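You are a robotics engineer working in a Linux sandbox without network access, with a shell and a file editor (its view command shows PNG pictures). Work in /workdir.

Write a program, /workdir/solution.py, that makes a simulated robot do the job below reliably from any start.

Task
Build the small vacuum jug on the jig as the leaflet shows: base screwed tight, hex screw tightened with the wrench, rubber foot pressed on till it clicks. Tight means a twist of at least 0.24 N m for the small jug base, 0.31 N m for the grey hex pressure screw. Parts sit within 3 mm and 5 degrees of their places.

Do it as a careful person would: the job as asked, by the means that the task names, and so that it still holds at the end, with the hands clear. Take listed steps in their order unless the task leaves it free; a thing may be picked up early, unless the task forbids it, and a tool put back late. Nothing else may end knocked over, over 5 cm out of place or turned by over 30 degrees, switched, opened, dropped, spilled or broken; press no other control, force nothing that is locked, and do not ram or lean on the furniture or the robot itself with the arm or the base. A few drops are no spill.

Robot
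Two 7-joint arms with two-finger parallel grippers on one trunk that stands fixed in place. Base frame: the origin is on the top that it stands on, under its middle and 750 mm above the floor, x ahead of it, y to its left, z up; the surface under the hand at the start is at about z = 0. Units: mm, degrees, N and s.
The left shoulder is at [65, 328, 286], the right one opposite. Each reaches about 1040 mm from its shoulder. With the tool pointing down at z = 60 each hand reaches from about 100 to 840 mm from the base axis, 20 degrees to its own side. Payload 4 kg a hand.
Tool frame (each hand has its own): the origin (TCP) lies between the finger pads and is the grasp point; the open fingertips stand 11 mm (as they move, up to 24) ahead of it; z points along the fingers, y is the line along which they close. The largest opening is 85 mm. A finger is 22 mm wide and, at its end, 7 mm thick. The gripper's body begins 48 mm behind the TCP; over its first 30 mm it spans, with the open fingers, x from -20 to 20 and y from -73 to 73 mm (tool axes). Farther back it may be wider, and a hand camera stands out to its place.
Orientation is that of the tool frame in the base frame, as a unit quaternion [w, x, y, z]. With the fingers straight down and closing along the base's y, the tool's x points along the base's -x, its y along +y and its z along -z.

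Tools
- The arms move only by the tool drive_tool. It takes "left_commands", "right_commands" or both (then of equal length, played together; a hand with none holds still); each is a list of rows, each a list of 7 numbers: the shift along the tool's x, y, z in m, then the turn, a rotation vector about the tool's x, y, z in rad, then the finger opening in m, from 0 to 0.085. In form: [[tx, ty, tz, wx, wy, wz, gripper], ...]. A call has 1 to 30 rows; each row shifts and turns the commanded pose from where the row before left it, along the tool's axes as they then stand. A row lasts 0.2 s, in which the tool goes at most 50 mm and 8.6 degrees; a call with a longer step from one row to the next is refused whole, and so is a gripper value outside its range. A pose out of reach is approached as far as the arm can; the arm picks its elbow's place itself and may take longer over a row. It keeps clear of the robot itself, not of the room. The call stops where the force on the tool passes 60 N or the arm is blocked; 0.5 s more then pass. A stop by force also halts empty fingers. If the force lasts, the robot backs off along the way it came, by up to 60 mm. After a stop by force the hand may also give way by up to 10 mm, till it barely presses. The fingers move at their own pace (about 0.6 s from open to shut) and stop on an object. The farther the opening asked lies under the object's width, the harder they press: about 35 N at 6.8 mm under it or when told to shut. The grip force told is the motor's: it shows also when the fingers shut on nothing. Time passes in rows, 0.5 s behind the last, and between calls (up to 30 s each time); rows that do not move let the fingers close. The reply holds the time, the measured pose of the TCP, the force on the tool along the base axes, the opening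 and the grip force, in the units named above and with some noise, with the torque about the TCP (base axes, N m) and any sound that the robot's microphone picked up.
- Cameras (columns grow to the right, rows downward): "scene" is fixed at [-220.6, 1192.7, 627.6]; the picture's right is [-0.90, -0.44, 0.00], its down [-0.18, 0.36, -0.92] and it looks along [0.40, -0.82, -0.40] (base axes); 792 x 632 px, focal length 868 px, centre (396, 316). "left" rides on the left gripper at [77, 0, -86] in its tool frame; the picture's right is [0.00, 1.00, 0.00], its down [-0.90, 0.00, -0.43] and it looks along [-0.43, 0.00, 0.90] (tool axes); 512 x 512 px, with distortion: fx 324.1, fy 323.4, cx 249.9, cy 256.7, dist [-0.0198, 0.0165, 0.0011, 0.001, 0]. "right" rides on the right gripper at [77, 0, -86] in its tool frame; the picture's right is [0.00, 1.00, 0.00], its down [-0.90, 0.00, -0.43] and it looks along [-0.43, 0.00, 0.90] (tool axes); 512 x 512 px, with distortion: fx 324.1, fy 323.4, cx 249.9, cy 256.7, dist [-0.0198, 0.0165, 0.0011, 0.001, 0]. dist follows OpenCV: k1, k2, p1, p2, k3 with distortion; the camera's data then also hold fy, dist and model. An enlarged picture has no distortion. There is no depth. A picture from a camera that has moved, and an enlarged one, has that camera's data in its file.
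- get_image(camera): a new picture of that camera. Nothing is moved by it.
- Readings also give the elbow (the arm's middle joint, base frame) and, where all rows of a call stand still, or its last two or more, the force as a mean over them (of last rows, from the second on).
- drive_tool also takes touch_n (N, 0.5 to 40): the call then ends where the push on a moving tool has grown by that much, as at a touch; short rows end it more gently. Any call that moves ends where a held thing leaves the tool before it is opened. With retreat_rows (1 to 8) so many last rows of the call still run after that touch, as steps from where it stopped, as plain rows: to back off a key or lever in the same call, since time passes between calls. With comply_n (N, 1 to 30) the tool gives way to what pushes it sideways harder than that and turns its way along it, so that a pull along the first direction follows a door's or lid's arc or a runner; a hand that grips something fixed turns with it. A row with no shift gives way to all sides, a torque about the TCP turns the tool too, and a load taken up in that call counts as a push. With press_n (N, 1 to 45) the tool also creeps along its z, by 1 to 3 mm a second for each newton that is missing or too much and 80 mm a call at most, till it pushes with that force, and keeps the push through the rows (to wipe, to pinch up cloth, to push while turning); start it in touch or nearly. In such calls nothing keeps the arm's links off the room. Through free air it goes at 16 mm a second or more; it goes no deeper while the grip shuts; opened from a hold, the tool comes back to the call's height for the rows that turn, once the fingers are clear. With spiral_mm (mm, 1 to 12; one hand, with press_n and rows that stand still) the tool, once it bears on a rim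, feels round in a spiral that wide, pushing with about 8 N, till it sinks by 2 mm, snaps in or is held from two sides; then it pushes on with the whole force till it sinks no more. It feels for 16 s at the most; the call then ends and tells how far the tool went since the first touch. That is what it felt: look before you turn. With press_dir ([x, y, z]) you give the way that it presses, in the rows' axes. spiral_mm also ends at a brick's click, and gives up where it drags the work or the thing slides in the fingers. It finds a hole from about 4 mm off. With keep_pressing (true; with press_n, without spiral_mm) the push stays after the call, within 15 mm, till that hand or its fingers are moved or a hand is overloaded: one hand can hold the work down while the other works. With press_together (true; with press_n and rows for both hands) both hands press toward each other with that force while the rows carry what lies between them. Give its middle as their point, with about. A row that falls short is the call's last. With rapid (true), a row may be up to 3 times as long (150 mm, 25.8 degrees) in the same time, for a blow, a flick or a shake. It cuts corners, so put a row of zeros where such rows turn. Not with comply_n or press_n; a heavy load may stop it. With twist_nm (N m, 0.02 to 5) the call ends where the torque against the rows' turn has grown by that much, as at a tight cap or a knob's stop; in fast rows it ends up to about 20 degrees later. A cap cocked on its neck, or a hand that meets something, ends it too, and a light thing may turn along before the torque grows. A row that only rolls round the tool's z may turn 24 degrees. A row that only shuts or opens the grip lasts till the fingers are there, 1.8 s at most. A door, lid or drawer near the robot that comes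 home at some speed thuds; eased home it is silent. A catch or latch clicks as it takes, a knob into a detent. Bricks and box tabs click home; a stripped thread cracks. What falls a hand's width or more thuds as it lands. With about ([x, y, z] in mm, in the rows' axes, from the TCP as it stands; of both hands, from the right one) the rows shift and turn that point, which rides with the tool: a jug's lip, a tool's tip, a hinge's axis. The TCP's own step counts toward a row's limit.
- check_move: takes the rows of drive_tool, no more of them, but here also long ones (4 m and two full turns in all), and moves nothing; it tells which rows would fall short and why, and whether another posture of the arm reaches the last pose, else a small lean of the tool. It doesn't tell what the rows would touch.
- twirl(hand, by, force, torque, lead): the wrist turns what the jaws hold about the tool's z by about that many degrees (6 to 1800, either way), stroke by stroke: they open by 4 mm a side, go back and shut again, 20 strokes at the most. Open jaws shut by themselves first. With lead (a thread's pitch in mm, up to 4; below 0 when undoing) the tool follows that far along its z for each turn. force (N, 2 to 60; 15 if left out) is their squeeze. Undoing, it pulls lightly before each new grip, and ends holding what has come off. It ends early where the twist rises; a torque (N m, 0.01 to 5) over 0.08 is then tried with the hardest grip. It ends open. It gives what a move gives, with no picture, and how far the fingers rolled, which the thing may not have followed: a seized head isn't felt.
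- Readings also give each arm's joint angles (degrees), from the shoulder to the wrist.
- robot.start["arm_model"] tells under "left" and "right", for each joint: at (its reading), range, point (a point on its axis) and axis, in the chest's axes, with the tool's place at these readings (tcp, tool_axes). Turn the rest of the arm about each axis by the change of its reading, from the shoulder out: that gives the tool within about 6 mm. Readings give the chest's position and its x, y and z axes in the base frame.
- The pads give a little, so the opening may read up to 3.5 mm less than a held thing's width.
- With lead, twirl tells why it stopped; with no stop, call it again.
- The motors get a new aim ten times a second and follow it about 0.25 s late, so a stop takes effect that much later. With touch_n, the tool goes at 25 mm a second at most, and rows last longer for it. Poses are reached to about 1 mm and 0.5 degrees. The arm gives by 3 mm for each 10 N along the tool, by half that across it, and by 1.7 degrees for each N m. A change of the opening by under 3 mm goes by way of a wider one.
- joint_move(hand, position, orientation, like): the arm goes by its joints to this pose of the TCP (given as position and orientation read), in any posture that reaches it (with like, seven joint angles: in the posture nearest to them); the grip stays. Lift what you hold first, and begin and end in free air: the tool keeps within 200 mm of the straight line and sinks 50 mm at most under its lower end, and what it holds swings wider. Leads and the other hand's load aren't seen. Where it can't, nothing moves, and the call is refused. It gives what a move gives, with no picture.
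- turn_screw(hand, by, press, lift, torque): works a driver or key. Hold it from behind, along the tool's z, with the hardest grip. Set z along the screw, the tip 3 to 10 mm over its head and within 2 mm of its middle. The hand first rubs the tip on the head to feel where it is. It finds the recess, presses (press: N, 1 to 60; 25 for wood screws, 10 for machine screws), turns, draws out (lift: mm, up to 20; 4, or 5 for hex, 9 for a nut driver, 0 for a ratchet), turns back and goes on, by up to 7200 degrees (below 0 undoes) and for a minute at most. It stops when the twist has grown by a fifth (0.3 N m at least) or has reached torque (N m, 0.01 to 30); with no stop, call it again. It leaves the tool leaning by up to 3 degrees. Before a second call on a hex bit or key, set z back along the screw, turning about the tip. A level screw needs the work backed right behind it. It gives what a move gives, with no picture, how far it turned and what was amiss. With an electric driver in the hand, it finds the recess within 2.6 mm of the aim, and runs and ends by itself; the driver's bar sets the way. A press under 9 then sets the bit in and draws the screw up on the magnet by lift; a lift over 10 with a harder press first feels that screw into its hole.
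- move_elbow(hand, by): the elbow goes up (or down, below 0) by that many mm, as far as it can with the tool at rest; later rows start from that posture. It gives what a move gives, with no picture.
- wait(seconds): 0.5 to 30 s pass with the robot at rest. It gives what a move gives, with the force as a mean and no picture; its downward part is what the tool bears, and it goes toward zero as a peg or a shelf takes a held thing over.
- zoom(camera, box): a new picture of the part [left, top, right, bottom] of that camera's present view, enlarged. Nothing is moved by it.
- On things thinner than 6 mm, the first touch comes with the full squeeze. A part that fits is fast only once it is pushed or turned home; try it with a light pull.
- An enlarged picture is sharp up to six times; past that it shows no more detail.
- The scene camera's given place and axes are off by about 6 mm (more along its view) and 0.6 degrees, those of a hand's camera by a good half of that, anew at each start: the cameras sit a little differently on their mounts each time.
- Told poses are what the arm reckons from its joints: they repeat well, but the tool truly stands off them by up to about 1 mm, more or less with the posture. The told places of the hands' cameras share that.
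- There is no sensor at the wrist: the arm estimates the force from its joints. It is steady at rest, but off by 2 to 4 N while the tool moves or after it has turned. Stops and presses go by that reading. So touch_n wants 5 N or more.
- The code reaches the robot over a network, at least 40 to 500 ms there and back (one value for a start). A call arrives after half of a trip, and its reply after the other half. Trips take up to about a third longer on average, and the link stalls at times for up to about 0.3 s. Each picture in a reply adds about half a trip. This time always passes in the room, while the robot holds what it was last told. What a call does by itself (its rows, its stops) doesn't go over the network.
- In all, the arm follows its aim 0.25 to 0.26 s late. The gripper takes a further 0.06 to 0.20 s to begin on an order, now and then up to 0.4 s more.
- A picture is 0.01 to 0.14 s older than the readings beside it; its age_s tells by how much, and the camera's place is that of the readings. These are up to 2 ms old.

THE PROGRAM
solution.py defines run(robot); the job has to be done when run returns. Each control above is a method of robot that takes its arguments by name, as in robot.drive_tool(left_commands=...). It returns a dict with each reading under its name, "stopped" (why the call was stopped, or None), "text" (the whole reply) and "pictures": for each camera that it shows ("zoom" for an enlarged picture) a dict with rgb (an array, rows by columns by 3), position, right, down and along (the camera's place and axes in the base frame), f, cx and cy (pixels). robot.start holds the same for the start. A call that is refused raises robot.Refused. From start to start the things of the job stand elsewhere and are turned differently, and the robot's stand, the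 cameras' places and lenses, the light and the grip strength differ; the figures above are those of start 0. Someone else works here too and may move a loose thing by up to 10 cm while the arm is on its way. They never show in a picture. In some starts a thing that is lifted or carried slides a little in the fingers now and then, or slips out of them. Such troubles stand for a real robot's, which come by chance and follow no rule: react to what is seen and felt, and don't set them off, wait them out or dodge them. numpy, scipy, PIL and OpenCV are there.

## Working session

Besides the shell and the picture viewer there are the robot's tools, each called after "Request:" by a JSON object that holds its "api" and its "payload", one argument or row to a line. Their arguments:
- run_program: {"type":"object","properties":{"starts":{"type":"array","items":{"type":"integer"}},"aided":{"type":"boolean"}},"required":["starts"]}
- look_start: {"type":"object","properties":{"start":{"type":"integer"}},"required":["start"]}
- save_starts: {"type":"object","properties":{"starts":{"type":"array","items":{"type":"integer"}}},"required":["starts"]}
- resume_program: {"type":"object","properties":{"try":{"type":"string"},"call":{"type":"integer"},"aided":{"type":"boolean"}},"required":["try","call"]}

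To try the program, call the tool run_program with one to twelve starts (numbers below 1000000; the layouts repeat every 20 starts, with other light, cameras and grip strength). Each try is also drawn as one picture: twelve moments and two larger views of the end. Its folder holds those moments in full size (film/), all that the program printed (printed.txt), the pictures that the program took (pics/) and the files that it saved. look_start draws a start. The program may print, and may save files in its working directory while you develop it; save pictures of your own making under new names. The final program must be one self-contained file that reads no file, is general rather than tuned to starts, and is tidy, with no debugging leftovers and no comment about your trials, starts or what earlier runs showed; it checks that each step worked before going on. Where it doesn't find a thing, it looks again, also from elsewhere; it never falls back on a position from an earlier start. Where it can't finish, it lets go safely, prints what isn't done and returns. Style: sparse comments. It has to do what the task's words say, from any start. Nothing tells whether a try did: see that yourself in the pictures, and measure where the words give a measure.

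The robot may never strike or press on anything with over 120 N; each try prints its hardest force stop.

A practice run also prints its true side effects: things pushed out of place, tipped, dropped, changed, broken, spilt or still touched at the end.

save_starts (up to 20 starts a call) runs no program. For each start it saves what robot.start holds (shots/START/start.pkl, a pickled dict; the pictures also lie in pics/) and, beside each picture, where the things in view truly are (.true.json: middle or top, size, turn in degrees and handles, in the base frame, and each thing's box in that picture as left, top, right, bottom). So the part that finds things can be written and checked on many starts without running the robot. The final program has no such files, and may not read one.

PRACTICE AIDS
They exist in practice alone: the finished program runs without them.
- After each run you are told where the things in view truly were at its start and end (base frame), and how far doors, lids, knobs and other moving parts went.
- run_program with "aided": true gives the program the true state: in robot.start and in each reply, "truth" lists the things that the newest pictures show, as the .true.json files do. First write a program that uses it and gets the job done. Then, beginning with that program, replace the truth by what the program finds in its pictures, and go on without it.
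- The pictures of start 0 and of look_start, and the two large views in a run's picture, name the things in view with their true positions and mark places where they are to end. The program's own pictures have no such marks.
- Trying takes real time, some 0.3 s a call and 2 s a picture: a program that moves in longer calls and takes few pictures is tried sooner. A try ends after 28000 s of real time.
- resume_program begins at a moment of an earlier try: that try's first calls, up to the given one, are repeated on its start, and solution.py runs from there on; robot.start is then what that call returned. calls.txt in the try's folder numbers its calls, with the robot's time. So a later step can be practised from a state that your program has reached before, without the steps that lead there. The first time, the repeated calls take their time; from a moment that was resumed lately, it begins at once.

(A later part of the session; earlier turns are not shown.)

```bash
cd /workdir && cat src/c_vision.py src/d_arm.py
```

```text
# Vision

SHOULDERS = {"left": np.array([60, 330, 285.8]), "right": np.array([60, -330, 285.8])}
BENCH_X, BENCH_Y = np.arange(-132, 720, 4), np.arange(-640, 720, 4)
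BENCH = lattice(BENCH_X, BENCH_Y, [0])
FLOOR, TALLEST = -750, 270


def fingertip(opening):
    """How far the fingertips stand ahead of the TCP."""
    return float(np.interp(opening, [0, 27, 43, 58, 72, 85], [24, 23.3, 21.8, 19.3, 15.7, 11]))


def robot_solids(tool, opening):
    yield placed(tool, lattice((-40, 22), (-75, 75), [-58]))
    for side in (-1, 1):
        tip = lattice((-12, 12), side * (opening / 2 + np.array([-1, 9])), [fingertip(opening) + 1])
        root = lattice((-13, 13), side * (opening / 2 + np.array([-4, 16])), [-52])
        yield placed(tool, np.vstack([tip, root]))
    for shoulder in SHOULDERS.values():
        yield lathe((50, 0), (55, 330)) + shoulder * [1, 1, 0]
    yield np.vstack([lathe((52, 0), (52, 45)), lattice((-115, 68), (-30, 30), [105])])


class View:
    """A picture without distortion from a hand camera, corrected for its mount's error and its colour cast."""

    def __init__(self, picture, mount, cast, tool, opening):
        self.rgb = picture["rgb"].astype(np.float32)
        self.focal = picture["f"]
        self.centre = np.array([picture["cx"], picture["cy"]]) - 0.5
        self.told = shift(*picture["position"])
        axes = np.c_[picture["right"], picture["down"], picture["along"]]
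        self.told[:3, :3] = Rotation.from_matrix(axes).as_matrix()
        self.remount(mount)
        self.recolour(cast)
        self.soft = cv2.GaussianBlur(16 * np.sqrt(self.rgb + 4), (0, 0), 1)
        self.clear = np.ones(self.rgb.shape[:2], np.float32)
        for solid in robot_solids(tool, opening):
            if placed(self.inward, solid)[:, 2].min() > 5:
                cv2.fillConvexPoly(self.clear, cv2.convexHull(self.project(solid).astype(np.int32)), 0)

    def remount(self, mount):
        self.inward = inv(self.told @ shift(*mount[:3]) @ turn(*mount[3:]))

    def project(self, points):
        x, y, z = self.inward[:3, :3] @ points.reshape(-1, 3).T + self.inward[:3, 3:]
        scale = self.focal / np.maximum(z, 5)
        return np.c_[self.centre[0] + scale * x, self.centre[1] + scale * y].reshape(*points.shape[:-1], 2)

    @staticmethod
    def sample(image, pixels):
        """Reads an image at an array of rows of pixels; outside it reads 0."""
        chunks = np.array_split(np.clip(pixels, -9, 9999).astype(np.float32), len(pixels) // 30000 + 1)
        return np.concatenate([cv2.remap(image, chunk, None, cv2.INTER_LINEAR) for chunk in chunks])

    def recolour(self, cast):
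        smooth = cv2.GaussianBlur(self.rgb, (0, 0), 1)
        red, green, blue = cv2.split(np.log(smooth + 8) - np.float32(cast))
        warm, cool = red - green, blue - green
        bench = ramp(warm, -0.05, -0.1) * ramp(cool, 0.08, 0)
        exposure = np.median(smooth[warm < -0.2, 1]) if (warm < -0.2).mean() > 0.1 else 75
        level = smooth[..., 1] / exposure + ramp(smooth[..., 0], 235, 250)
        grey = ramp(abs(warm), 0.2, 0.11) * ramp(cool, 0.28, 0.16)
        black = ramp(level, 0.42, 0.25)
        rough = cv2.blur(abs(green - cv2.blur(green, (7, 7))), (7, 7))
        tinted = ramp(cool, 0.18, 0.3)
        speck = ramp(cv2.morphologyEx(green, cv2.MORPH_BLACKHAT, np.ones((9, 9))), 0.25, 0.5)
        self.colours = {
            "bench": bench * (1 - black), "pale": grey * (1 - bench) * ramp(level, 0.85, 1.25), "black": black,
            "charcoal": grey * ramp(level, 1.2, 0.9) * ramp(level, 0.12, 0.25),
            "dark": np.maximum(black, grey * ramp(level, 1.2, 0.9)), "red": ramp(warm, 0.5, 0.68),
            "blue": tinted, "pin": cv2.dilate(np.maximum(tinted, speck), np.ones((5, 5))),
            "plain": ramp(rough, 0.035, 0.015)}

    def shows(self, points):
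        return self.sample(self.clear, self.project(points)[:, None])[:, 0] > 0.9

    def outline(self, shape, pose):
        """The shape's visible edges: points in its own frame, their pixels and their normals in the picture."""
        covered = np.zeros_like(self.clear)
        loops = []
        for solid in shape.solids:
            pixels = self.project(placed(pose, solid)).astype(np.float32)
            order = cv2.convexHull(pixels, returnPoints=False)[:, 0]
            cv2.fillConvexPoly(covered, pixels[order].round().astype(np.int32), 1)
            loops.append(solid[order])
        outer = self.clear * (1 - cv2.erode(covered, np.ones((5, 5))))
        eye = origin(inv(self.inward @ pose))
        rims = [] if abs(eye[2]) < 0.5 * norm(eye) else shape.rims if eye[2] > 0 else shape.under
        found = []
        for loop, shown in [(loop, outer) for loop in loops] + [(rim, self.clear) for rim in rims]:
            loop = np.vstack([loop, loop[:1]])
            sides = np.diff(self.project(placed(pose, loop)), axis=0)
            run = np.r_[0, np.cumsum(norm(sides, axis=1) + 1e-6)]
            stops = np.linspace(0, run[-1], int(np.clip(run[-1] / 5, 16, 200)) + 2)[1:-1]
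            points = np.stack([np.interp(stops, run, column) for column in loop.T], 1)
            along = sides[np.searchsorted(run, stops) - 1]
            normals = along[:, ::-1] * [1, -1] / (norm(along, axis=1, keepdims=True) + 1e-9)
            pixels = self.project(placed(pose, points))
            keep = self.sample(shown, pixels[None])[0] > 0.99
            found.append(np.c_[points, pixels, normals][keep & (abs(pixels - 255.5) < 250).all(1)])
        return np.split(np.vstack(found), [3, 5], axis=1)

    def contrast(self, pixels, normals, reach):
        """Edge strength from 0 to 1 along each normal, at half-pixel steps from -reach to reach."""
        spots = pixels[:, None] + np.arange(-reach - 0.5, reach + 0.6, 0.5)[:, None] * normals[:, None]
        shades = self.sample(self.soft, np.clip(spots, 0, len(self.soft) - 1))
        slope = np.square(shades[:, 2:] - shades[:, :-2]).sum(2) ** 0.75
        return slope / (slope + 12)


def colour_match(views, spots, pose, offsets):
    """How well the views show the spots' colours, for the pose shifted by each of the offsets."""
    total, count = np.zeros(len(offsets)), np.full(len(offsets), 0.4)
    for view in views:
        seen = np.flatnonzero(view.shows(placed(pose, spots[0][1]).mean(0) + offsets))
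        if not len(seen):
            continue
        score, weight = 1, 1
        for colour, points in spots:
            pixels = view.project(offsets[seen, None] + placed(pose, points))
            clear = view.sample(view.clear, pixels)
            share = (view.sample(view.colours[colour.lstrip("-")], pixels) * clear).sum(1) / (clear.sum(1) + 1e-3)
            score *= 0.05 + 0.95 * (1 - share if colour.startswith("-") else share)
            weight = np.minimum(weight, clear.mean(1))
        total[seen] += score * weight ** 2
        count[seen] += weight ** 2
    return total / count


def colour_score(views, spots, pose):
    return colour_match(views, spots, pose, np.zeros((1, 3)))[0] if spots else 1.0


def edge_match(views, shape, pose, spread):
    """Lays the outline on the edges near a pose, which may be nudged by up to each row of spread either way."""
    slopes, outlines = [], []
    for view in views:
        points, pixels, normals = view.outline(shape, pose)
        if len(points) >= 12:
            points, pixels, normals = (rows[::len(points) * len(views) // 500 + 1] for rows in (points, pixels, normals))
            moved = [view.project(placed(nudged(pose, step / 50), points)) - pixels for step in spread]
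            slopes.append(50 * (np.array(moved) * normals).sum(2))
            outlines.append((view, pixels, normals))
    if not slopes:
        return pose, 0.0
    slopes = np.hstack(slopes)
    reach = int(min(abs(slopes).sum(0).max(), 120)) + 8
    contrast = np.vstack([view.contrast(pixels, normals, reach) for view, pixels, normals in outlines])
    contrast -= uniform_filter1d(contrast, 33)
    count = (41, 25, 13, 7, 5)[len(spread) - 1]
    grid = lattice(*[np.linspace(-1, 1, count)] * len(spread))
    rows = np.arange(len(contrast), dtype=np.float32)[:, None].repeat(len(grid), 1)
    best = np.zeros(len(spread))
    for scale in (1, 0.35, 0.12, 0.04):
        blurred = maximum_filter1d(contrast, 2 * int(1.4 * scale * np.median(norm(slopes, axis=0)) / (count - 1)) + 1)
        trials = np.clip(best + scale * grid, -1, 1)
        columns = np.float32(2 * slopes.T) @ np.float32(trials.T) + 2 * reach
        scores = cv2.remap(blurred, columns, rows, cv2.INTER_LINEAR).mean(0)
        best = trials[scores.argmax()]
    return nudged(pose, best @ spread), float(scores.max())


def fit(views, shape, pose, spread):
    pose, _ = edge_match(views, shape, pose, spread)
    return edge_match(views, shape, pose, spread / 4)


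def refit(views, name, pose, reach, doubt=0):
    """Fits a resting thing anew, within reach of the pose and turned from it by up to doubt."""
    shape = SHAPES[name]
    spread = np.diag([reach, reach, 0, 0, 0, 9])[[0, 1, 5] if shape.period or sideways(pose) else [0, 1]]
    if doubt and not sideways(pose):
        pose, _ = edge_match(views, shape, pose, spread)
        turned = [edge_match(views, shape, pose @ turn(z=yaw), spread) for yaw in range(-doubt, doubt, 15)]
        pose, _ = max(turned, key=lambda match: match[1] * colour_score(views, shape.marks, match[0]))
    if name == "wrench" and 60 < tilt_of(pose) < 120 and len(views) > 1:
        # It rolls till one end of its bar rests on something.
        pose, _ = edge_match(views, shape, pose, spread)
        spread = np.vstack([spread * 0.7, np.r_[0, 0, 0, 7 * pose[:3, 2]]])
    return fit(views, shape, pose, spread)


def fit_held(view, name, pose, tool, slips):
    """Fits a part that may have slid and swung between the pads; slips are pairs of depth and angle to start from."""
    shape, across, up, still = SHAPES[name], tool[:3, 1], np.array([0, 0, 1]), np.zeros(3)
    along, lever = np.cross(across, up), origin(pose) - placed(tool, [0, 0, 10])
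    swing = np.r_[np.radians(np.cross(across, lever)), across]
    spread = np.array([np.r_[2 * along, still], np.r_[across, still], np.r_[2.5 * up, still], 3 * swing, np.r_[still, 3 * up]])
    matches = []
    for depth, angle in slips:
        start = shift(z=-depth) @ tool @ shift(z=10) @ turn(y=angle) @ shift(z=-10) @ inv(tool) @ pose
        start, _ = edge_match([view], shape, start, spread[:3 if depth else 2] * (2 if angle else 1))
        if shape.period:
            start, _ = edge_match([view], shape, start, spread[4:] * shape.period / 60)
        found, score = fit([view], shape, start, spread[:5 if shape.period else 4] * [1, 1, depth != 0, 1, 1, 1])
        matches.append((found, score * (max(0.9 - 0.01 * abs(depth), 0.8) - 0.003 * abs(angle) if depth else 1)))
    return max(matches, key=lambda match: match[1])


def fit_askew(views, name, seat):
    """Fits a part that has caught over its seat, however it is tilted and turned."""
    shape = SHAPES[name]
    middle = shift(z=shape.solids[0][:, 2].mean())
    spread = np.diag([12, 12, 12, 12, 12, 0])[:5]
    tilts = [turn(*tilt) for tilt in lattice(*[range(-45, 46, 15)] * 2) if norm(tilt) < 50]
    matches = [edge_match(views, shape, seat @ middle @ shift(z=9) @ tilt @ inv(middle), spread[:3]) for tilt in tilts]
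    matches = [fit(views, shape, pose, spread * 0.7) for pose, _ in sorted(matches, key=lambda match: -match[1])[:4]]
    pose, score = max(matches, key=lambda match: match[1])
    return pose, score * colour_score(views, shape.spots[:1], pose)


def candidates(views, name, places, stance):
    """Where among the places a thing may rest in a stance, as pairs of score and pose."""
    rest, spots, period = stance
    colour, points = spots[0]
    core = placed(rest, points)[::3] * ([0.15, 0.15, 1] if period else 1)
    likely = places[colour_match(views, [(colour, core)], np.eye(4), places) > 0.12]
    if not len(likely):
        return
    yaws = np.arange(0, period if period > 60 else 1, 8 if name in ("jig", "wrench") else 15)
    scores = np.array([colour_match(views, spots, turn(z=yaw) @ rest, likely) for yaw in yaws])
    tries, apart, turned = (10, 12, 40) if sideways(rest) else (4, 20, 360)
    enough = max(0.1, 0.4 * scores.max())
    for _ in range(tries):
        which, where = np.unravel_index(scores.argmax(), scores.shape)
        if scores[which, where] < enough:
            return
        scores[np.ix_(abs(wrap(yaws - yaws[which])) < turned, norm(likely - likely[where], axis=1) < apart)] = 0
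        pose = shift(*likely[where]) @ turn(z=yaws[which]) @ rest
        showing = [view for view in views if view.shows(placed(pose, points)).any()]
        if sideways(rest):
            pose, _ = refit(showing, name, pose, 14)
        pose, edges = refit(showing, name, pose, 7, {"screw": 30, "shell": 180}.get(name, 0))
        yield edges * colour_score(showing, spots, pose), pose


def calibrate(views, jig):
    """Solves a camera's mounting error together with the jig's pose."""
    plate = Shape(SHAPES["jig"].solids, [], [])

    def state(values):
        for view in views:
            view.remount(values[:6])
        return nudged(jig, [*values[6:8], 0, 0, 0, values[8]])

    def misses(values):
        pose = state(values)
        off = [((view.project(placed(pose, points)) - edges) * normals).sum(1) for view, points, edges, normals in marks]
        return np.concatenate(off + [values[:6] * [0.3, 0.3, 0.2, 3, 3, 3]])

    values = np.zeros(9)
    for shape, reach in ((plate, 30), (plate, 10), (SHAPES["jig"], 5), (SHAPES["jig"], 2)):
        pose, marks = state(values), []
        for view in views:
            points, pixels, normals = view.outline(shape, pose)
            if len(points) >= 12:
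                offsets = view.contrast(pixels, normals, reach).argmax(1) / 2 - reach
                marks.append((view, points, pixels + offsets[:, None] * normals, normals))
        values = least_squares(misses, values, loss="cauchy", f_scale=max(0.7, reach / 4), max_nfev=30).x
    return values[:6], state(values)


def colour_cast(views, jig):
    """What a camera makes of the jig's white plate."""
    spots = placed(jig, SHAPES["jig"].spots[0][1])
    shades = np.log(np.vstack([view.sample(cv2.blur(view.rgb, (7, 7)), view.project(spots)[None])[0] for view in views]) + 8)
    return np.median(shades - shades[:, 1:2], axis=0)


def surroundings(views):
    """Points as high as whatever covers the bench may be, and a fence of points where the unknown room begins."""
    cells = lattice(BENCH_X[::3], BENCH_Y[::3], [0])
    seen, bare = np.zeros((2, len(cells)), bool)
    for view in views:
        shown = view.shows(cells)
        seen |= shown
        bare |= shown & (view.sample(view.colours["bench"], view.project(cells)[:, None])[:, 0] > 0.9)
    covered = (~bare).reshape(len(BENCH_X[::3]), -1).astype(np.uint8)
    cells[:, 2] = np.minimum(24 * cv2.distanceTransform(covered, cv2.DIST_L2, 5).ravel() - 12, TALLEST)
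    low, high = np.quantile(cells[bare, :2], [0.002, 0.998], axis=0)
    cells[((cells[:, :2] < low) | (cells[:, :2] > high)).any(1), 2] = FLOOR
    fence = [lattice([high[0]], BENCH_Y[::8], [900]), lattice(BENCH_X[::8], (low[1] - 200, high[1] + 200), [900])]
    return cells[seen & ~bare | (cells[:, 2] == FLOOR)], np.vstack(fence)


# Arms

UPPER_ARM, FOREARM, HAND = 420.8, 314.4, 309.7
WIDE_OPEN = 85
BERTH = 20
CAMERA = shift(77, 0, -86) @ turn(y=-25.5) @ turn(z=90)
ROBOT = np.vstack([lathe((62, 900), (25, 900)) + shoulder * [1, 1, 0] for shoulder in SHOULDERS.values()]
                  + [hoop(52, 45), lattice(range(-115, 70, 10), (-30, 0, 30), [110])]
                  + [hoop(22, z, 12) + [10 - 0.23 * z, 0, 0] for z in range(150, 800, 50)])


class Trouble(Exception):
    """A step did not work out and may be tried again."""


class Blocked(Trouble):
    """The hand or its fingers did not get where they were sent."""


class Lost(Trouble):
    """The held thing has left the fingers."""


def pointing(yaw, lean=0.0):
    """The tool turned downward; a positive lean lowers its camera's side."""
    return turn(z=yaw) @ turn(y=180 - lean)


def clearance(tool, opening, obstacles):
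    """The gap between hand and forearm, taken as spheres, and obstacle points that each stand for a column."""
    tip, half = fingertip(opening), opening / 2
    finger = np.array([[-6, half + 3, tip - 5, 5], [6, half + 3, tip - 5, 5], [0, half + 4, tip - 24, 12],
                       [0, half + 12, tip - 48, 17], [0, 32 + half / 2, -63, 21]])
    body = np.array([[78, 0, -98, 26], [60, 0, -160, 40], [0, 0, -80, 27], [0, 0, -115, 46], [0, 0, -140, 50],
                     [0, 0, -180, 52], [0, 0, -235, 54], [0, 0, -HAND, 65]])
    spheres = np.vstack([finger, finger * [1, -1, 1, 1], body])
    centres = placed(tool, spheres[:, :3])
    apart = centres[:, None] - obstacles
    forearm = norm(apart[-1, obstacles[:, 2] <= TALLEST] + [0, 0, 125], axis=1).min(initial=1e3) - 160
    apart[..., 2] = np.maximum(apart[..., 2], 0)
    over_bench = centres[-len(body):, 2] - body[:, 3]
    return min((norm(apart, axis=2).min(1, initial=1e3) - spheres[:, 3]).min(), over_bench.min(), forearm)


class Arm:
    def __init__(self, robot, side):
        self.robot, self.side = robot, side
        self.shoulder = SHOULDERS[side]
        self.outward = 1 if side == "left" else -1
        self.neighbours = ROBOT[norm((ROBOT - self.shoulder)[:, :2], axis=1) > 100]
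        self.lens = robot.start["pictures"][side]
        self.mount, self.cast = np.zeros(6), np.zeros(3)
        self.clutter = self.fence = np.zeros((0, 3))
        self.jig = None
        self.jaws = WIDE_OPEN
        self.load_width = None
        self.heard = ""
        self.note(robot.start)

    def note(self, reply):
        self.tool = shift(*reply[f"{self.side}_position"])
        self.tool[:3, :3] = Rotation.from_quat(np.roll(reply[f"{self.side}_orientation"], -1)).as_matrix()
        self.opening = reply[f"{self.side}_opening"]
        self.twist = reply[f"{self.side}_moment"][2]
        self.joints = reply[f"{self.side}_joint angles"]
        self.elbow = reply[f"{self.side}_elbow"]
        self.heard += "".join(line for line in reply["text"].splitlines() if line.startswith("heard"))

    def facing(self, point):
        """The tool's yaw over a point at which the wrist is in the middle of its roll."""
        return heading(point - self.shoulder) + 180

    def span(self, point):
        return norm((point - self.shoulder)[:2])

    def posture(self, tool):
        wrist = placed(tool, [0, 0, -HAND]) - self.shoulder
        bend = np.arccos(np.clip((wrist @ wrist - UPPER_ARM ** 2 - FOREARM ** 2) / (2 * UPPER_ARM * FOREARM), -1, 1))
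        rise = np.arctan2(norm(wrist[:2]), wrist[2]) - np.arctan2(np.sin(bend), UPPER_ARM / FOREARM + np.cos(bend))
        rise, bend = np.degrees([rise, bend])
        rest = inv(turn(z=heading(wrist)) @ turn(y=rise + bend)) @ tool @ turn(z=180)
        swivel, pitch, roll = Rotation.from_matrix(rest[:3, :3]).as_euler("ZYZ", degrees=True)
        return [-self.outward * heading(wrist), rise, 0.0, bend, self.outward * swivel, pitch, self.outward * roll]

    def polar(self, tool):
        """The wrist's bearing and distance from the shoulder, and the tool's height, roll and lean."""
        wrist = placed(tool, [0, 0, -HAND]) - self.shoulder
        roll = wrap(yaw_of(tool) - heading(wrist) - 180)
        return np.array([heading(wrist), norm(wrist[:2]), tool[2, 3], roll, heading(-tool[2, 2::-2])])

    def from_polar(self, bearing, distance, height, roll=0.0, lean=0.0):
        tool = pointing(bearing + 180 + roll, lean)
        x, y, _ = self.shoulder + placed(turn(z=bearing), [distance, 0, 0]) + HAND * tool[:3, 2]
        return shift(x, y, height) @ tool

    def waypoint(self, bearing, distance, height, roll=0.0, lean=0.0, berth=BERTH):
        """Like from_polar, but drawn in toward the shoulder where the robot or the room is in the way."""
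        tool = self.from_polar(bearing, distance, height, roll, lean)
        if distance > 160 and clearance(tool, WIDE_OPEN, np.vstack([self.neighbours, self.fence])) < berth:
            return self.waypoint(bearing, distance - 10, height, roll, lean, berth)
        return tool

    def strain(self, tool):
        """How awkward a pose is for the arm; infinite if out of its reach."""
        if tool[2, 2] > -0.3 or abs(tool[2, 1]) > 0.2 or self.span(origin(tool)) > 720:
            return np.inf
        bearing, distance, _, roll, lean = self.polar(tool)
        _, _, _, bend, swivel, pitch, twirl = self.posture(tool)
        if not (28 < bend < 141 and pitch < 112 and abs(swivel) < 110 and abs(twirl) < 150
                and abs(roll) < 130 and distance > 130 and abs(bearing) < 150 and lean < 63):
            return np.inf
        return ((distance - 380) / 150) ** 2 + (roll / 80) ** 4 + (bearing / 90) ** 4 + abs(lean) / 9 + (lean / 55) ** 4

    def drive(self, path, pace=40.0, spin=8.0, **options):
        """Goes through the poses, by at most pace and spin a row; tells whether something stopped it."""
        rows, at = [], self.tool
        for goal in path:
            step = step_between(at, goal)
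            count = int(max(norm(step[:3]) / pace, norm(step[3:]) / spin)) + 1
            for _ in range(count):
                row = step_between(np.eye(4), inv(at) @ nudged(at, step / count))
                rows.append(np.r_[row[:3] / 1000, np.radians(row[3:]), self.jaws / 1000].tolist())
                at = nudged(at, step / count)
        for first in range(0, len(rows), 30):
            reply = self.robot.drive_tool(**{f"{self.side}_commands": rows[first:first + 30]}, **options)
            self.note(reply)
            if self.load_width and self.opening < self.load_width - 6:
                self.load_width = None
                raise Lost("a part slipped out of the fingers")
            if reply["stopped"]:
                return True
        return False

    def reach(self, goal, path=(), **options):
        """Like drive, but corrects what is left over and insists on arriving."""
        stopped = self.drive([*path, goal], **options)
        if not stopped and norm(step_between(self.tool, goal)) > 1.5:
            self.drive([goal], **options)
        if norm(step_between(self.tool, goal)) > 4:
            raise Blocked(f"the {self.side} hand did not get where it was sent")

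    def rise(self, height, **options):
        if self.tool[2, 3] < height - 2:
            self.drive([shift(z=height - self.tool[2, 3]) @ self.tool], **options)

    def arc(self, goal, height, berth):
        """A swing about the shoulder that bulges past the straight line no more than it must."""
        start, end = self.polar(self.tool), self.polar(goal)
        start[2], end[2] = max(start[2], height), max(end[2], height)
        way = abs(end - start)
        count = int(max(np.hypot(way[0] * 9, norm(way[1:3])) / 36, (way[0] + way[3] + way[4]) / 7.5)) + 2
        points, chord = np.linspace(start, end, count)[1:], np.linspace(origin(self.tool), origin(goal), count)[1:]
        bulge = [self.span(origin(self.from_polar(*point))) - self.span(straight) for point, straight in zip(points, chord)]
        points[:, 1] -= np.maximum(np.minimum(bulge, points[:, 1] - 280), 0)
        return [self.waypoint(*point, berth) for point in points[:-1]] + [self.from_polar(*end)]

    def travel(self, goal, skyline, gap, berth=BERTH):
        """Goes up a gap over the skyline and any clutter on the way, swings about the shoulder and comes down."""
        track = np.array([origin(tool)[:2] for tool in self.arc(goal, skyline + gap, berth)])
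        passed = norm(self.clutter[:, None, :2] - track, axis=2).min(1) < 100
        height = self.clutter[passed, 2].max(initial=skyline) + gap
        self.rise(height)
        *path, above = self.arc(goal, height, berth)
        self.reach(above, path)
        if self.elbow[2] < 520:
            with suppress(self.robot.Refused):
                self.note(self.robot.move_elbow(hand=self.side, by=200))
        if goal[2, 3] < height:
            self.reach(goal, touch_n=12)

    def roll_to(self, goal):
        self.drive([self.tool @ turn(z=part * (self.polar(self.tool)[3] - self.polar(goal)[3])) for part in (0.5, 1)],
                   spin=23)

    def set_jaws(self, opening):
        self.jaws = float(np.clip(opening, 0, WIDE_OPEN))
        self.note(self.robot.drive_tool(**{f"{self.side}_commands": [[0.0] * 6 + [self.jaws / 1000]]}))

    def close_on(self, width):
        self.set_jaws(width - 10)
        if abs(self.opening - width) > 2.5:
            self.set_jaws(width + 16)
            raise Blocked("the fingers did not close on the part")
        self.load_width = width

    def let_go(self):
        self.load_width = None
        self.set_jaws(self.jaws + 22)

    def steady_twist(self):
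        readings = []
        for _ in range(3):
            self.note(self.robot.wait(seconds=1.0))
            readings.append(self.twist)
        return np.mean(readings)

    def look(self, point=None, radius=None):
        """The camera's whole view, or the part of it around a point."""
        half, middle = 256, np.array([256, 256])
        if point is not None:
            seen = placed(inv(self.tool @ CAMERA), point)
            half = int(np.clip(self.lens["f"] * radius / seen[2], 60, 256))
            middle = self.lens["f"] * seen[:2] / seen[2] + [self.lens["cx"], self.lens["cy"]]
        middle = np.clip(middle, half, 512 - half).astype(int)
        reply = self.robot.zoom(camera=self.side, box=np.r_[middle - half, middle + half].tolist())
        return View(reply["pictures"]["zoom"], self.mount, self.cast, self.tool, self.opening)

    def lookout(self, bearing, distance=256, height=390):
        return self.waypoint(self.outward * bearing, distance, height, lean=-10)

    def unfold(self):
        """Brings the arm from any high pose to its parking place, elbow up."""
        bearing, distance, _, roll, lean = self.polar(self.tool)
        self.drive([self.from_polar(bearing, min(distance, 340), 400, roll, lean)])
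        goal = self.lookout(30)
        quaternion = np.roll(Rotation.from_matrix(goal[:3, :3]).as_quat(), 1)
        try:
            self.note(self.robot.joint_move(hand=self.side, position=origin(goal).tolist(),
                                            orientation=quaternion.tolist(), like=np.array(self.posture(goal)).tolist()))
        except self.robot.Refused:
            self.travel(goal, 350, 40)

    def park(self):
        if norm(step_between(self.tool, self.lookout(30))) > 10:
            self.travel(self.lookout(30), 250, 40)
            if abs(self.joints[2]) > 25:
                self.unfold()

    def look_around(self, point, radius):
        """Views of the bench around a point from three sides."""
        bearing, distance = np.clip(heading(point - self.shoulder), -130, 130), np.clip(self.span(point) - 60, 240, 540)
        self.jaws, views = WIDE_OPEN, []
        for side in (-1, 0, 1):
            self.travel(self.waypoint(bearing + side * np.degrees(120 / distance), distance, 330, 30 * side), 250, 50)
            views.append(self.look(point, radius))
        return views

    def sweep(self, bearings=(-72, -38, -4, 30), **stand):
        self.jaws, views = WIDE_OPEN, []
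        for bearing in bearings:
            self.travel(self.lookout(bearing, **stand), 250, 50)
            views.append(self.look())
        return views
```

```bash
cd /workdir && sed -n 1,330p src/e_job.py
```

```text
# The job

@dataclass
class Part:
    width: float  # between the pads
    hold: float  # height of the fingertips over its bottom
    height: float
    radius: float
    entry: float  # height of its bottom where it meets the jug
    seat: float  # height of its bottom once it is set down
    slack: float  # if it stops more than this over its seat, it has caught on something
    mate: str = None  # the part that it is centred on
    feel: tuple = None  # opening and height at which the fingertips can rest on it
    pitch: float = 0.0
    thread: float = 0.0  # how far it sinks when screwed home
    tight: float = 0.0  # N m


PARTS = {
    "shell": Part(71.5, 79, 106, 64, 124, 10, 5),
    "ring": Part(42.9, -3, 6, 22, 127, 120.5, 2),
    "liner": Part(56.5, 90, 132, 29, 124, 29, 5, feel=(22, 125)),
    "cushion": Part(42.9, 2, 15, 22, 161, 152, 3, feel=(8, 15.5)),
    "base": Part(51.5, 55, 75, 36, 167, 112, 2.2, "shell", (42, 75.5), pitch=3, thread=6, tight=0.24),
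    "screw": Part(27.3, 12.5, 22, 16, 181, 171, 2.2, "base", (6, 22.5), pitch=2, thread=4.4),
    "wrench": Part(36.2, 32, 72, 35, 192, 175.5, 5, "screw", tight=0.31),
    "foot": Part(58, 2, 22, 29, 189, 174, 3, "base", (20, 22.2)),
}
# Grips on a part that lies, and on one that is upside down: place on its axis, depth of the fingertips past it, width.
WAISTS = {"shell": [(98, 11, 71.5)], "ring": [(3, 5, 42.9)], "liner": [(100, 9, 56.5)], "cushion": [(5, 11, 42.9)],
          "base": [(69, 9, 51.5), (11, 11, 71.4)], "screw": [(16.5, 4, 30.8)],
          "wrench": [(46, 5, 36.2), (16, 10, 42.4)], "foot": [(11, 11, 58)]}
SWINGS = [(0, 0)] + [(2, angle) for angle in range(-51, 52, 6)]
WORST_COST = 130
PECKS = lattice(*[np.linspace(-3, 3, 25)] * 2)


@dataclass
class Move:
    cost: float = WORST_COST
    arm: Arm = None
    grip: np.ndarray = None  # the part's pose in the tool
    target: np.ndarray = None


def grasp(name, pose, yaw, lean=0.0):
    """The tool's pose for holding an upright part."""
    part = PARTS[name]
    slant = np.sin(np.radians(lean))
    hold = max(part.hold, 1.5 - pose[2, 3]) + 11 * abs(slant) * (1 - abs(slant))
    return shift(*placed(pose, [0, 0, hold])) @ pointing(yaw, lean) @ shift(-11 * slant, 0, -fingertip(part.width))


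def waist(name, pose):
    return WAISTS[name][-1 if tilt_of(pose) > 120 else 0]


def waist_grasp(name, pose, yaw, lean):
    """The tool's pose for holding a fallen part, with the fingertips short of the end that they point to."""
    station, depth, width = waist(name, pose)
    across, _, along = pose[:3, 2] @ pointing(yaw, lean)[:3, :3]
    margin = 2.5 + depth * abs(along) + 11 * abs(across)
    station = min(station, PARTS[name].height - margin) if along > 0 else max(station, margin)
    return shift(*placed(pose, [0, 0, station])) @ pointing(yaw, lean) @ shift(z=depth - fingertip(width))


def grasps(name, pose):
    if not upright(pose):
        yaw, step = (heading(pose[:, 2]), 180) if sideways(pose) else (yaw_of(pose) + 90, SHAPES[name].period or 30)
        leans = (-60, -52, -45, -38, -30, -16, 0, 16, 25, 35)
        tools = [waist_grasp(name, pose, yaw + k, lean) for k in range(0, 360, step) for lean in leans]
        if name == "wrench" and tilt_of(pose) < 120:
            # A finger fits between its socket and its bar only if it slants little.
            return [tool for tool in tools if abs(tool[:, 2] @ pose[:, 2]) < 0.56]
        return tools
    turns = {"shell": [a + b for a in (-90, 90) for b in range(-40, 41, 10)], "screw": range(0, 360, 60),
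             "wrench": (0, 180)}.get(name, range(0, 360, 15))
    leans = (0, 10, 20, -10, -20) if name == "wrench" else (0, 10, 20, 28, 35, -15)
    return [grasp(name, pose, yaw_of(pose) + k, lean) for k in turns for lean in leans]


def body(name, pose):
    return placed(pose, np.vstack(SHAPES[name].solids + SHAPES[name].rims))


def raised(tool, name, pose, gap):
    """The tool lifted till its fingertips are a gap over the part."""
    tips = placed(tool, lattice((-11, 11), [0], [fingertip(PARTS[name].width)]))
    return shift(z=body(name, pose)[:, 2].max() + gap - tips[:, 2].min()) @ tool


class Job:
    def __init__(self, robot):
        self.setbacks = (Trouble, robot.Refused)
        self.arms = [Arm(robot, side) for side in SHOULDERS]
        self.things = {}
        self.sources = defaultdict(list)  # poses on the bench that each part was taken from
        self.doubts = defaultdict(list)  # poses at which each part could not be taken
        self.last_seen = {}
        self.blocked = []
        self.clutter = np.zeros((0, 3))
        self.skyline = 135
        self.held = self.grip = None

    def use(self, arm):
        if arm is not self.arm or abs(arm.joints[2]) > 50:
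            self.arm.park()
        self.arm = arm
        return arm

    # Finding things

    def survey(self):
        self.things.clear()
        for arm in self.arms:
            arm.unfold()
        sweeps = [self.use(arm).sweep() for arm in self.arms]
        views = sum(sweeps, [])
        self.map_bench(views)
        if not self.spot("jig", views):
            self.search("jig")
        for arm, sweep in zip(self.arms[::-1], sweeps[::-1]):
            self.measure_jig(self.use(arm), sweep)
        for name in ("cushion", "base", "shell", "foot", "screw", "ring", "wrench", "liner"):
            if not self.spot(name, views, fallen=False):
                self.spot(name, views)
        self.map_bench(views)

    def map_bench(self, views):
        self.clutter, fence = surroundings(views)
        for name in set(self.things) - {"ring"}:
            self.clutter = self.clutter[depth_within(body(name, self.things[name]), self.clutter) < -12]
        for arm in self.arms:
            arm.clutter, arm.fence = self.clutter, fence

    def measure_jig(self, arm, sweep):
        post, views = origin(self.things["jig"]), list(sweep)
        for roll, height, back in ((-110, 300, 30), (-35, 215, 45), (35, 300, 10), (110, 215, 45)):
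            arm.travel(shift(*post[:2], height) @ pointing(arm.facing(post) + roll) @ shift(-back), self.skyline, 80)
            views.append(arm.look(post + [0, 0, 30], 105))
        arm.mount, arm.jig = calibrate(views, self.things["jig"])
        arm.cast = colour_cast(views[-4:], arm.jig)
        for view in sweep:
            view.recolour(arm.cast)
        self.things["jig"] = arm.jig

    def sightings(self, name, views, near, radius, strictness, fallen=True):
        """The poses that a thing may have, best first, within the radius and where nothing else is known to stand."""
        free = (norm((BENCH - near)[:, :2], axis=1) < radius).reshape(len(BENCH_X), -1).astype(np.uint8)
        taken = [placed(pose, solid) for other, pose in self.things.items() for solid in SHAPES[other].solids]
        taken += [point + lattice((-7, 7), (-7, 7), [0]) for point in self.clutter if abs(point[2]) > 80 and name in PARTS]
        for points in taken if radius > 50 else []:
            cells = (points[:, 1::-1] - [BENCH_Y[0], BENCH_X[0]]) / 4
            cv2.fillConvexPoly(free, cv2.convexHull(cells.round().astype(np.int32)), 0)
        found = [(score * 0.8 ** sum(alike(pose, doubted) for doubted in self.doubts[name]), pose)
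                 for stance in stances(name) if fallen or upright(stance[0])
                 for score, pose in candidates(views, name, BENCH[free.ravel() > 0], stance)
                 if score > strictness * SHAPES[name].least]
        return [pose for _, pose in sorted(found, key=lambda pair: -pair[0])]

    def spot(self, name, views, near=(0, 0, 0), radius=np.inf, strictness=1.0, fallen=True):
        for pose in self.sightings(name, views, near, radius, strictness, fallen)[:1]:
            self.things[name] = pose
        return name in self.things

    def forget(self, name):
        self.last_seen[name] = self.things.pop(name)

    def look_around(self, point, radius):
        return self.use(min(self.arms, key=lambda arm: norm(point - arm.shoulder))).look_around(point, radius)

    def outlooks(self, name):
        """Views of where a thing was last, then of the whole bench from ever more places."""
        if name in self.last_seen:
            last = origin(self.last_seen[name]) * [1, 1, 0]
            yield self.look_around(last, 500), last, 340
        views = []
        for bearings, distance, height in ((range(-75, 70, 35), 330, 380), (range(-120, 130, 40), 180, 430)):
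            for arm in self.arms:
                views += self.use(arm).sweep(bearings, distance=distance, height=height)
            yield views, (0, 0, 0), np.inf

    def search(self, name):
        """Looks for a thing, and examines what may be it more closely."""
        solids, examined = SHAPES[name].solids, []
        radius = np.ptp(np.vstack(solids), axis=0).max() / 2 + 35
        for count, outlook in enumerate(self.outlooks(name), 1):
            for glimpse in self.sightings(name, *outlook, strictness=0.3):
                middle = placed(glimpse, solids[0]).mean(0)
                if len(examined) < 3 * count and all(norm((middle - other)[:2]) > 25 for other in examined):
                    examined.append(middle)
                    if self.spot(name, self.look_around(middle, radius), middle, 35, strictness=0.7):
                        return
            if count == 1 and self.sources[name] and self.seen_askew(name):
                return
        raise Trouble(f"the {name} is nowhere to be seen")

    def seen_askew(self, name):
        part = PARTS[name]
        seat = shift(*origin(self.things["jig"])[:2], part.seat) @ turn(z=yaw_of(self.last_seen[name]))
        pose, score = fit_askew(self.look_around(placed(seat, [0, 0, part.height]), part.radius + 35), name, seat)
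        if score > 0.15:
            self.things[name] = pose
        return name in self.things

    def still_there(self, name):
        """A part found by a search needs a lower score; if it lies, a poor view does not replace the search's fit."""
        if name not in self.last_seen:
            return self.sight(name)
        if not sideways(self.things[name]):
            return self.sight(name, least=0.12)
        return self.measure(name) > 0.08

    def measure(self, name, reach=6, doubt=0, least=0.17):
        """Fits a thing from close by and returns the score; a fit that scores enough is kept."""
        part, pose = PARTS[name], self.things[name]
        view = self.arm.look(placed(pose, [0, 0, 0.65 * part.height]), max(part.radius, 0.5 * part.height) + 15)
        pose, score = refit([view], name, pose, reach, doubt)
        if score > least:
            self.things[name] = pose
        return score

    def sight(self, name, reach=6, doubt=0, least=0.17):
        return self.measure(name, reach, doubt, least) > least

    def obstacles(self, name):
        others = [body(other, pose) for other, pose in self.things.items() if other != name]
        points = np.vstack([ROBOT, self.clutter, self.arm.fence, *others])
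        points = points[np.argsort(-points[:, 2])]
        return points[np.unique((points[:, :2] / 4).round(), axis=0, return_index=True)[1]]

    # Picking up and carrying

    def cost(self, arm, name, pose, tool, obstacles):
        """How awkward and how tight it is to hold a part at a pose. What a raised part rests on is no obstacle."""
        part = PARTS[name]
        aloft = shift(z=self.skyline + part.hold + 45 - tool[2, 3]) @ tool
        strain = (arm.strain(tool) + arm.strain(aloft)) / 2
        if strain == np.inf:
            return strain
        apart = norm(obstacles[:, :2] - origin(pose)[:2], axis=1)
        near = obstacles[(apart < 470) & (apart > (60 if upright(pose) and pose[2, 3] > 5 else 0))]
        return strain + (max(14 - clearance(tool, min(part.width + 14, WIDE_OPEN), near), 0) / 3) ** 2

    def plan(self, name, pose, targets, obstacles, limit=WORST_COST):
        """The easiest move that takes a part from a pose to one of an arm's targets."""
        picks = []
        for arm, tool in product(self.arms, grasps(name, pose)):
            failures = sum(arm is other and norm(step_between(tool, tried)) < 25 for other, tried in self.blocked)
            picks.append((self.cost(arm, name, pose, tool, obstacles) + 20 * failures, arm, tool))
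        best = Move(limit)
        for cost, arm, tool in sorted(picks, key=lambda pick: pick[0]):
            hand = inv(pose) @ tool
            for target in targets[arm] if cost < best.cost else []:
                total = cost + self.cost(arm, name, target, target @ hand, obstacles) + norm(origin(target - pose)) / 200
                if total < best.cost:
                    best = Move(total, arm, inv(hand), target)
        return best

    def free_places(self, obstacles):
        """A few roomy places on the bench within easy reach of each arm."""
        places = lattice(range(160, 570, 20), range(-560, 620, 20))
        room = np.array([norm(obstacles[:, :2] - place, axis=1).min() for place in places])
        for arm, distance in product(self.arms, (320, 420, 540)):
            yield places[(np.minimum(room, 140) - abs(norm(places - arm.shoulder[:2], axis=1) - distance) / 5).argmax()]

    def route(self, name, targets):
        """The next move, and whether it is the last: a part may first go to a free place to be righted or regripped."""
        pose, obstacles = self.things[name], self.obstacles(name)
        best = direct = self.plan(name, pose, targets, obstacles) if upright(pose) else Move()
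        spins = [0] if upright(pose) or sideways(pose) else range(0, 360, SHAPES[name].period or 30)
        handy = []
        for rest, _, period in stances(name)[:1 if upright(pose) else None]:
            if best.cost < 30:
                break
            spots = [shift(*place) @ turn(z=yaw) @ rest for place in self.free_places(obstacles) for yaw in range(0, 360, 30)]
            handy += [spot @ turn(z=spin) for spot in spots if not period or self.plan(name, spot, targets, obstacles, 23).arm
                      for spin in (spins if sideways(rest) else [0])]
            targets = dict.fromkeys(self.arms, list(handy))
            move = self.plan(name, pose, targets, obstacles, best.cost - 15)
            best = move if move.arm else best
        return best, best is direct

    def pick(self, name, targets):
        """Takes a part from wherever it has got to; returns the target chosen for it."""
        for _ in range(10):
            if name not in self.things:
                self.search(name)
            pose = self.things[name]
            move, last = self.route(name, targets)
            if move.arm is None:
                self.forget(name)
                raise Trouble(f"the {name} is out of reach")
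            tool = pose @ inv(move.grip)
            self.use(move.arm).jaws = WIDE_OPEN
            try:
                self.arm.travel(raised(tool, name, pose, 45), self.skyline, 55)
                if not self.still_there(name):
                    self.doubt(name)
                elif norm(step_between(pose, self.things[name])) < 6:
                    self.take(name, move.grip)
            except Blocked:
                self.blocked.append((self.arm, tool))
                self.doubt(name)
            if self.held and last:
                return move.target
            if self.held:
                self.set_down(move.target)
                if not upright(move.target) or SHAPES[name].marks:
                    self.forget(name)
        raise Trouble(f"the {name} could not be picked up")

    def doubt(self, name):
        self.doubts[name].append(self.things[name])
        self.lose_track(name)

    def lose_track(self, name):
        if not (self.over_jig(self.things[name]) and self.seen_in_place(name)):
            self.forget(name)

    def take(self, name, grip):
        arm, part, pose = self.arm, PARTS[name], self.things[name]
        tool = pose @ inv(grip)
        width = part.width if upright(pose) else waist(name, pose)[2]
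        arm.jaws = min(width + 14, WIDE_OPEN)
        arm.reach(tool, [raised(tool, name, pose, 8)], pace=5, touch_n=7)
        arm.close_on(width)
        self.held, self.grip = name, inv(arm.tool) @ pose
        self.grip[1, 3] = 0
```

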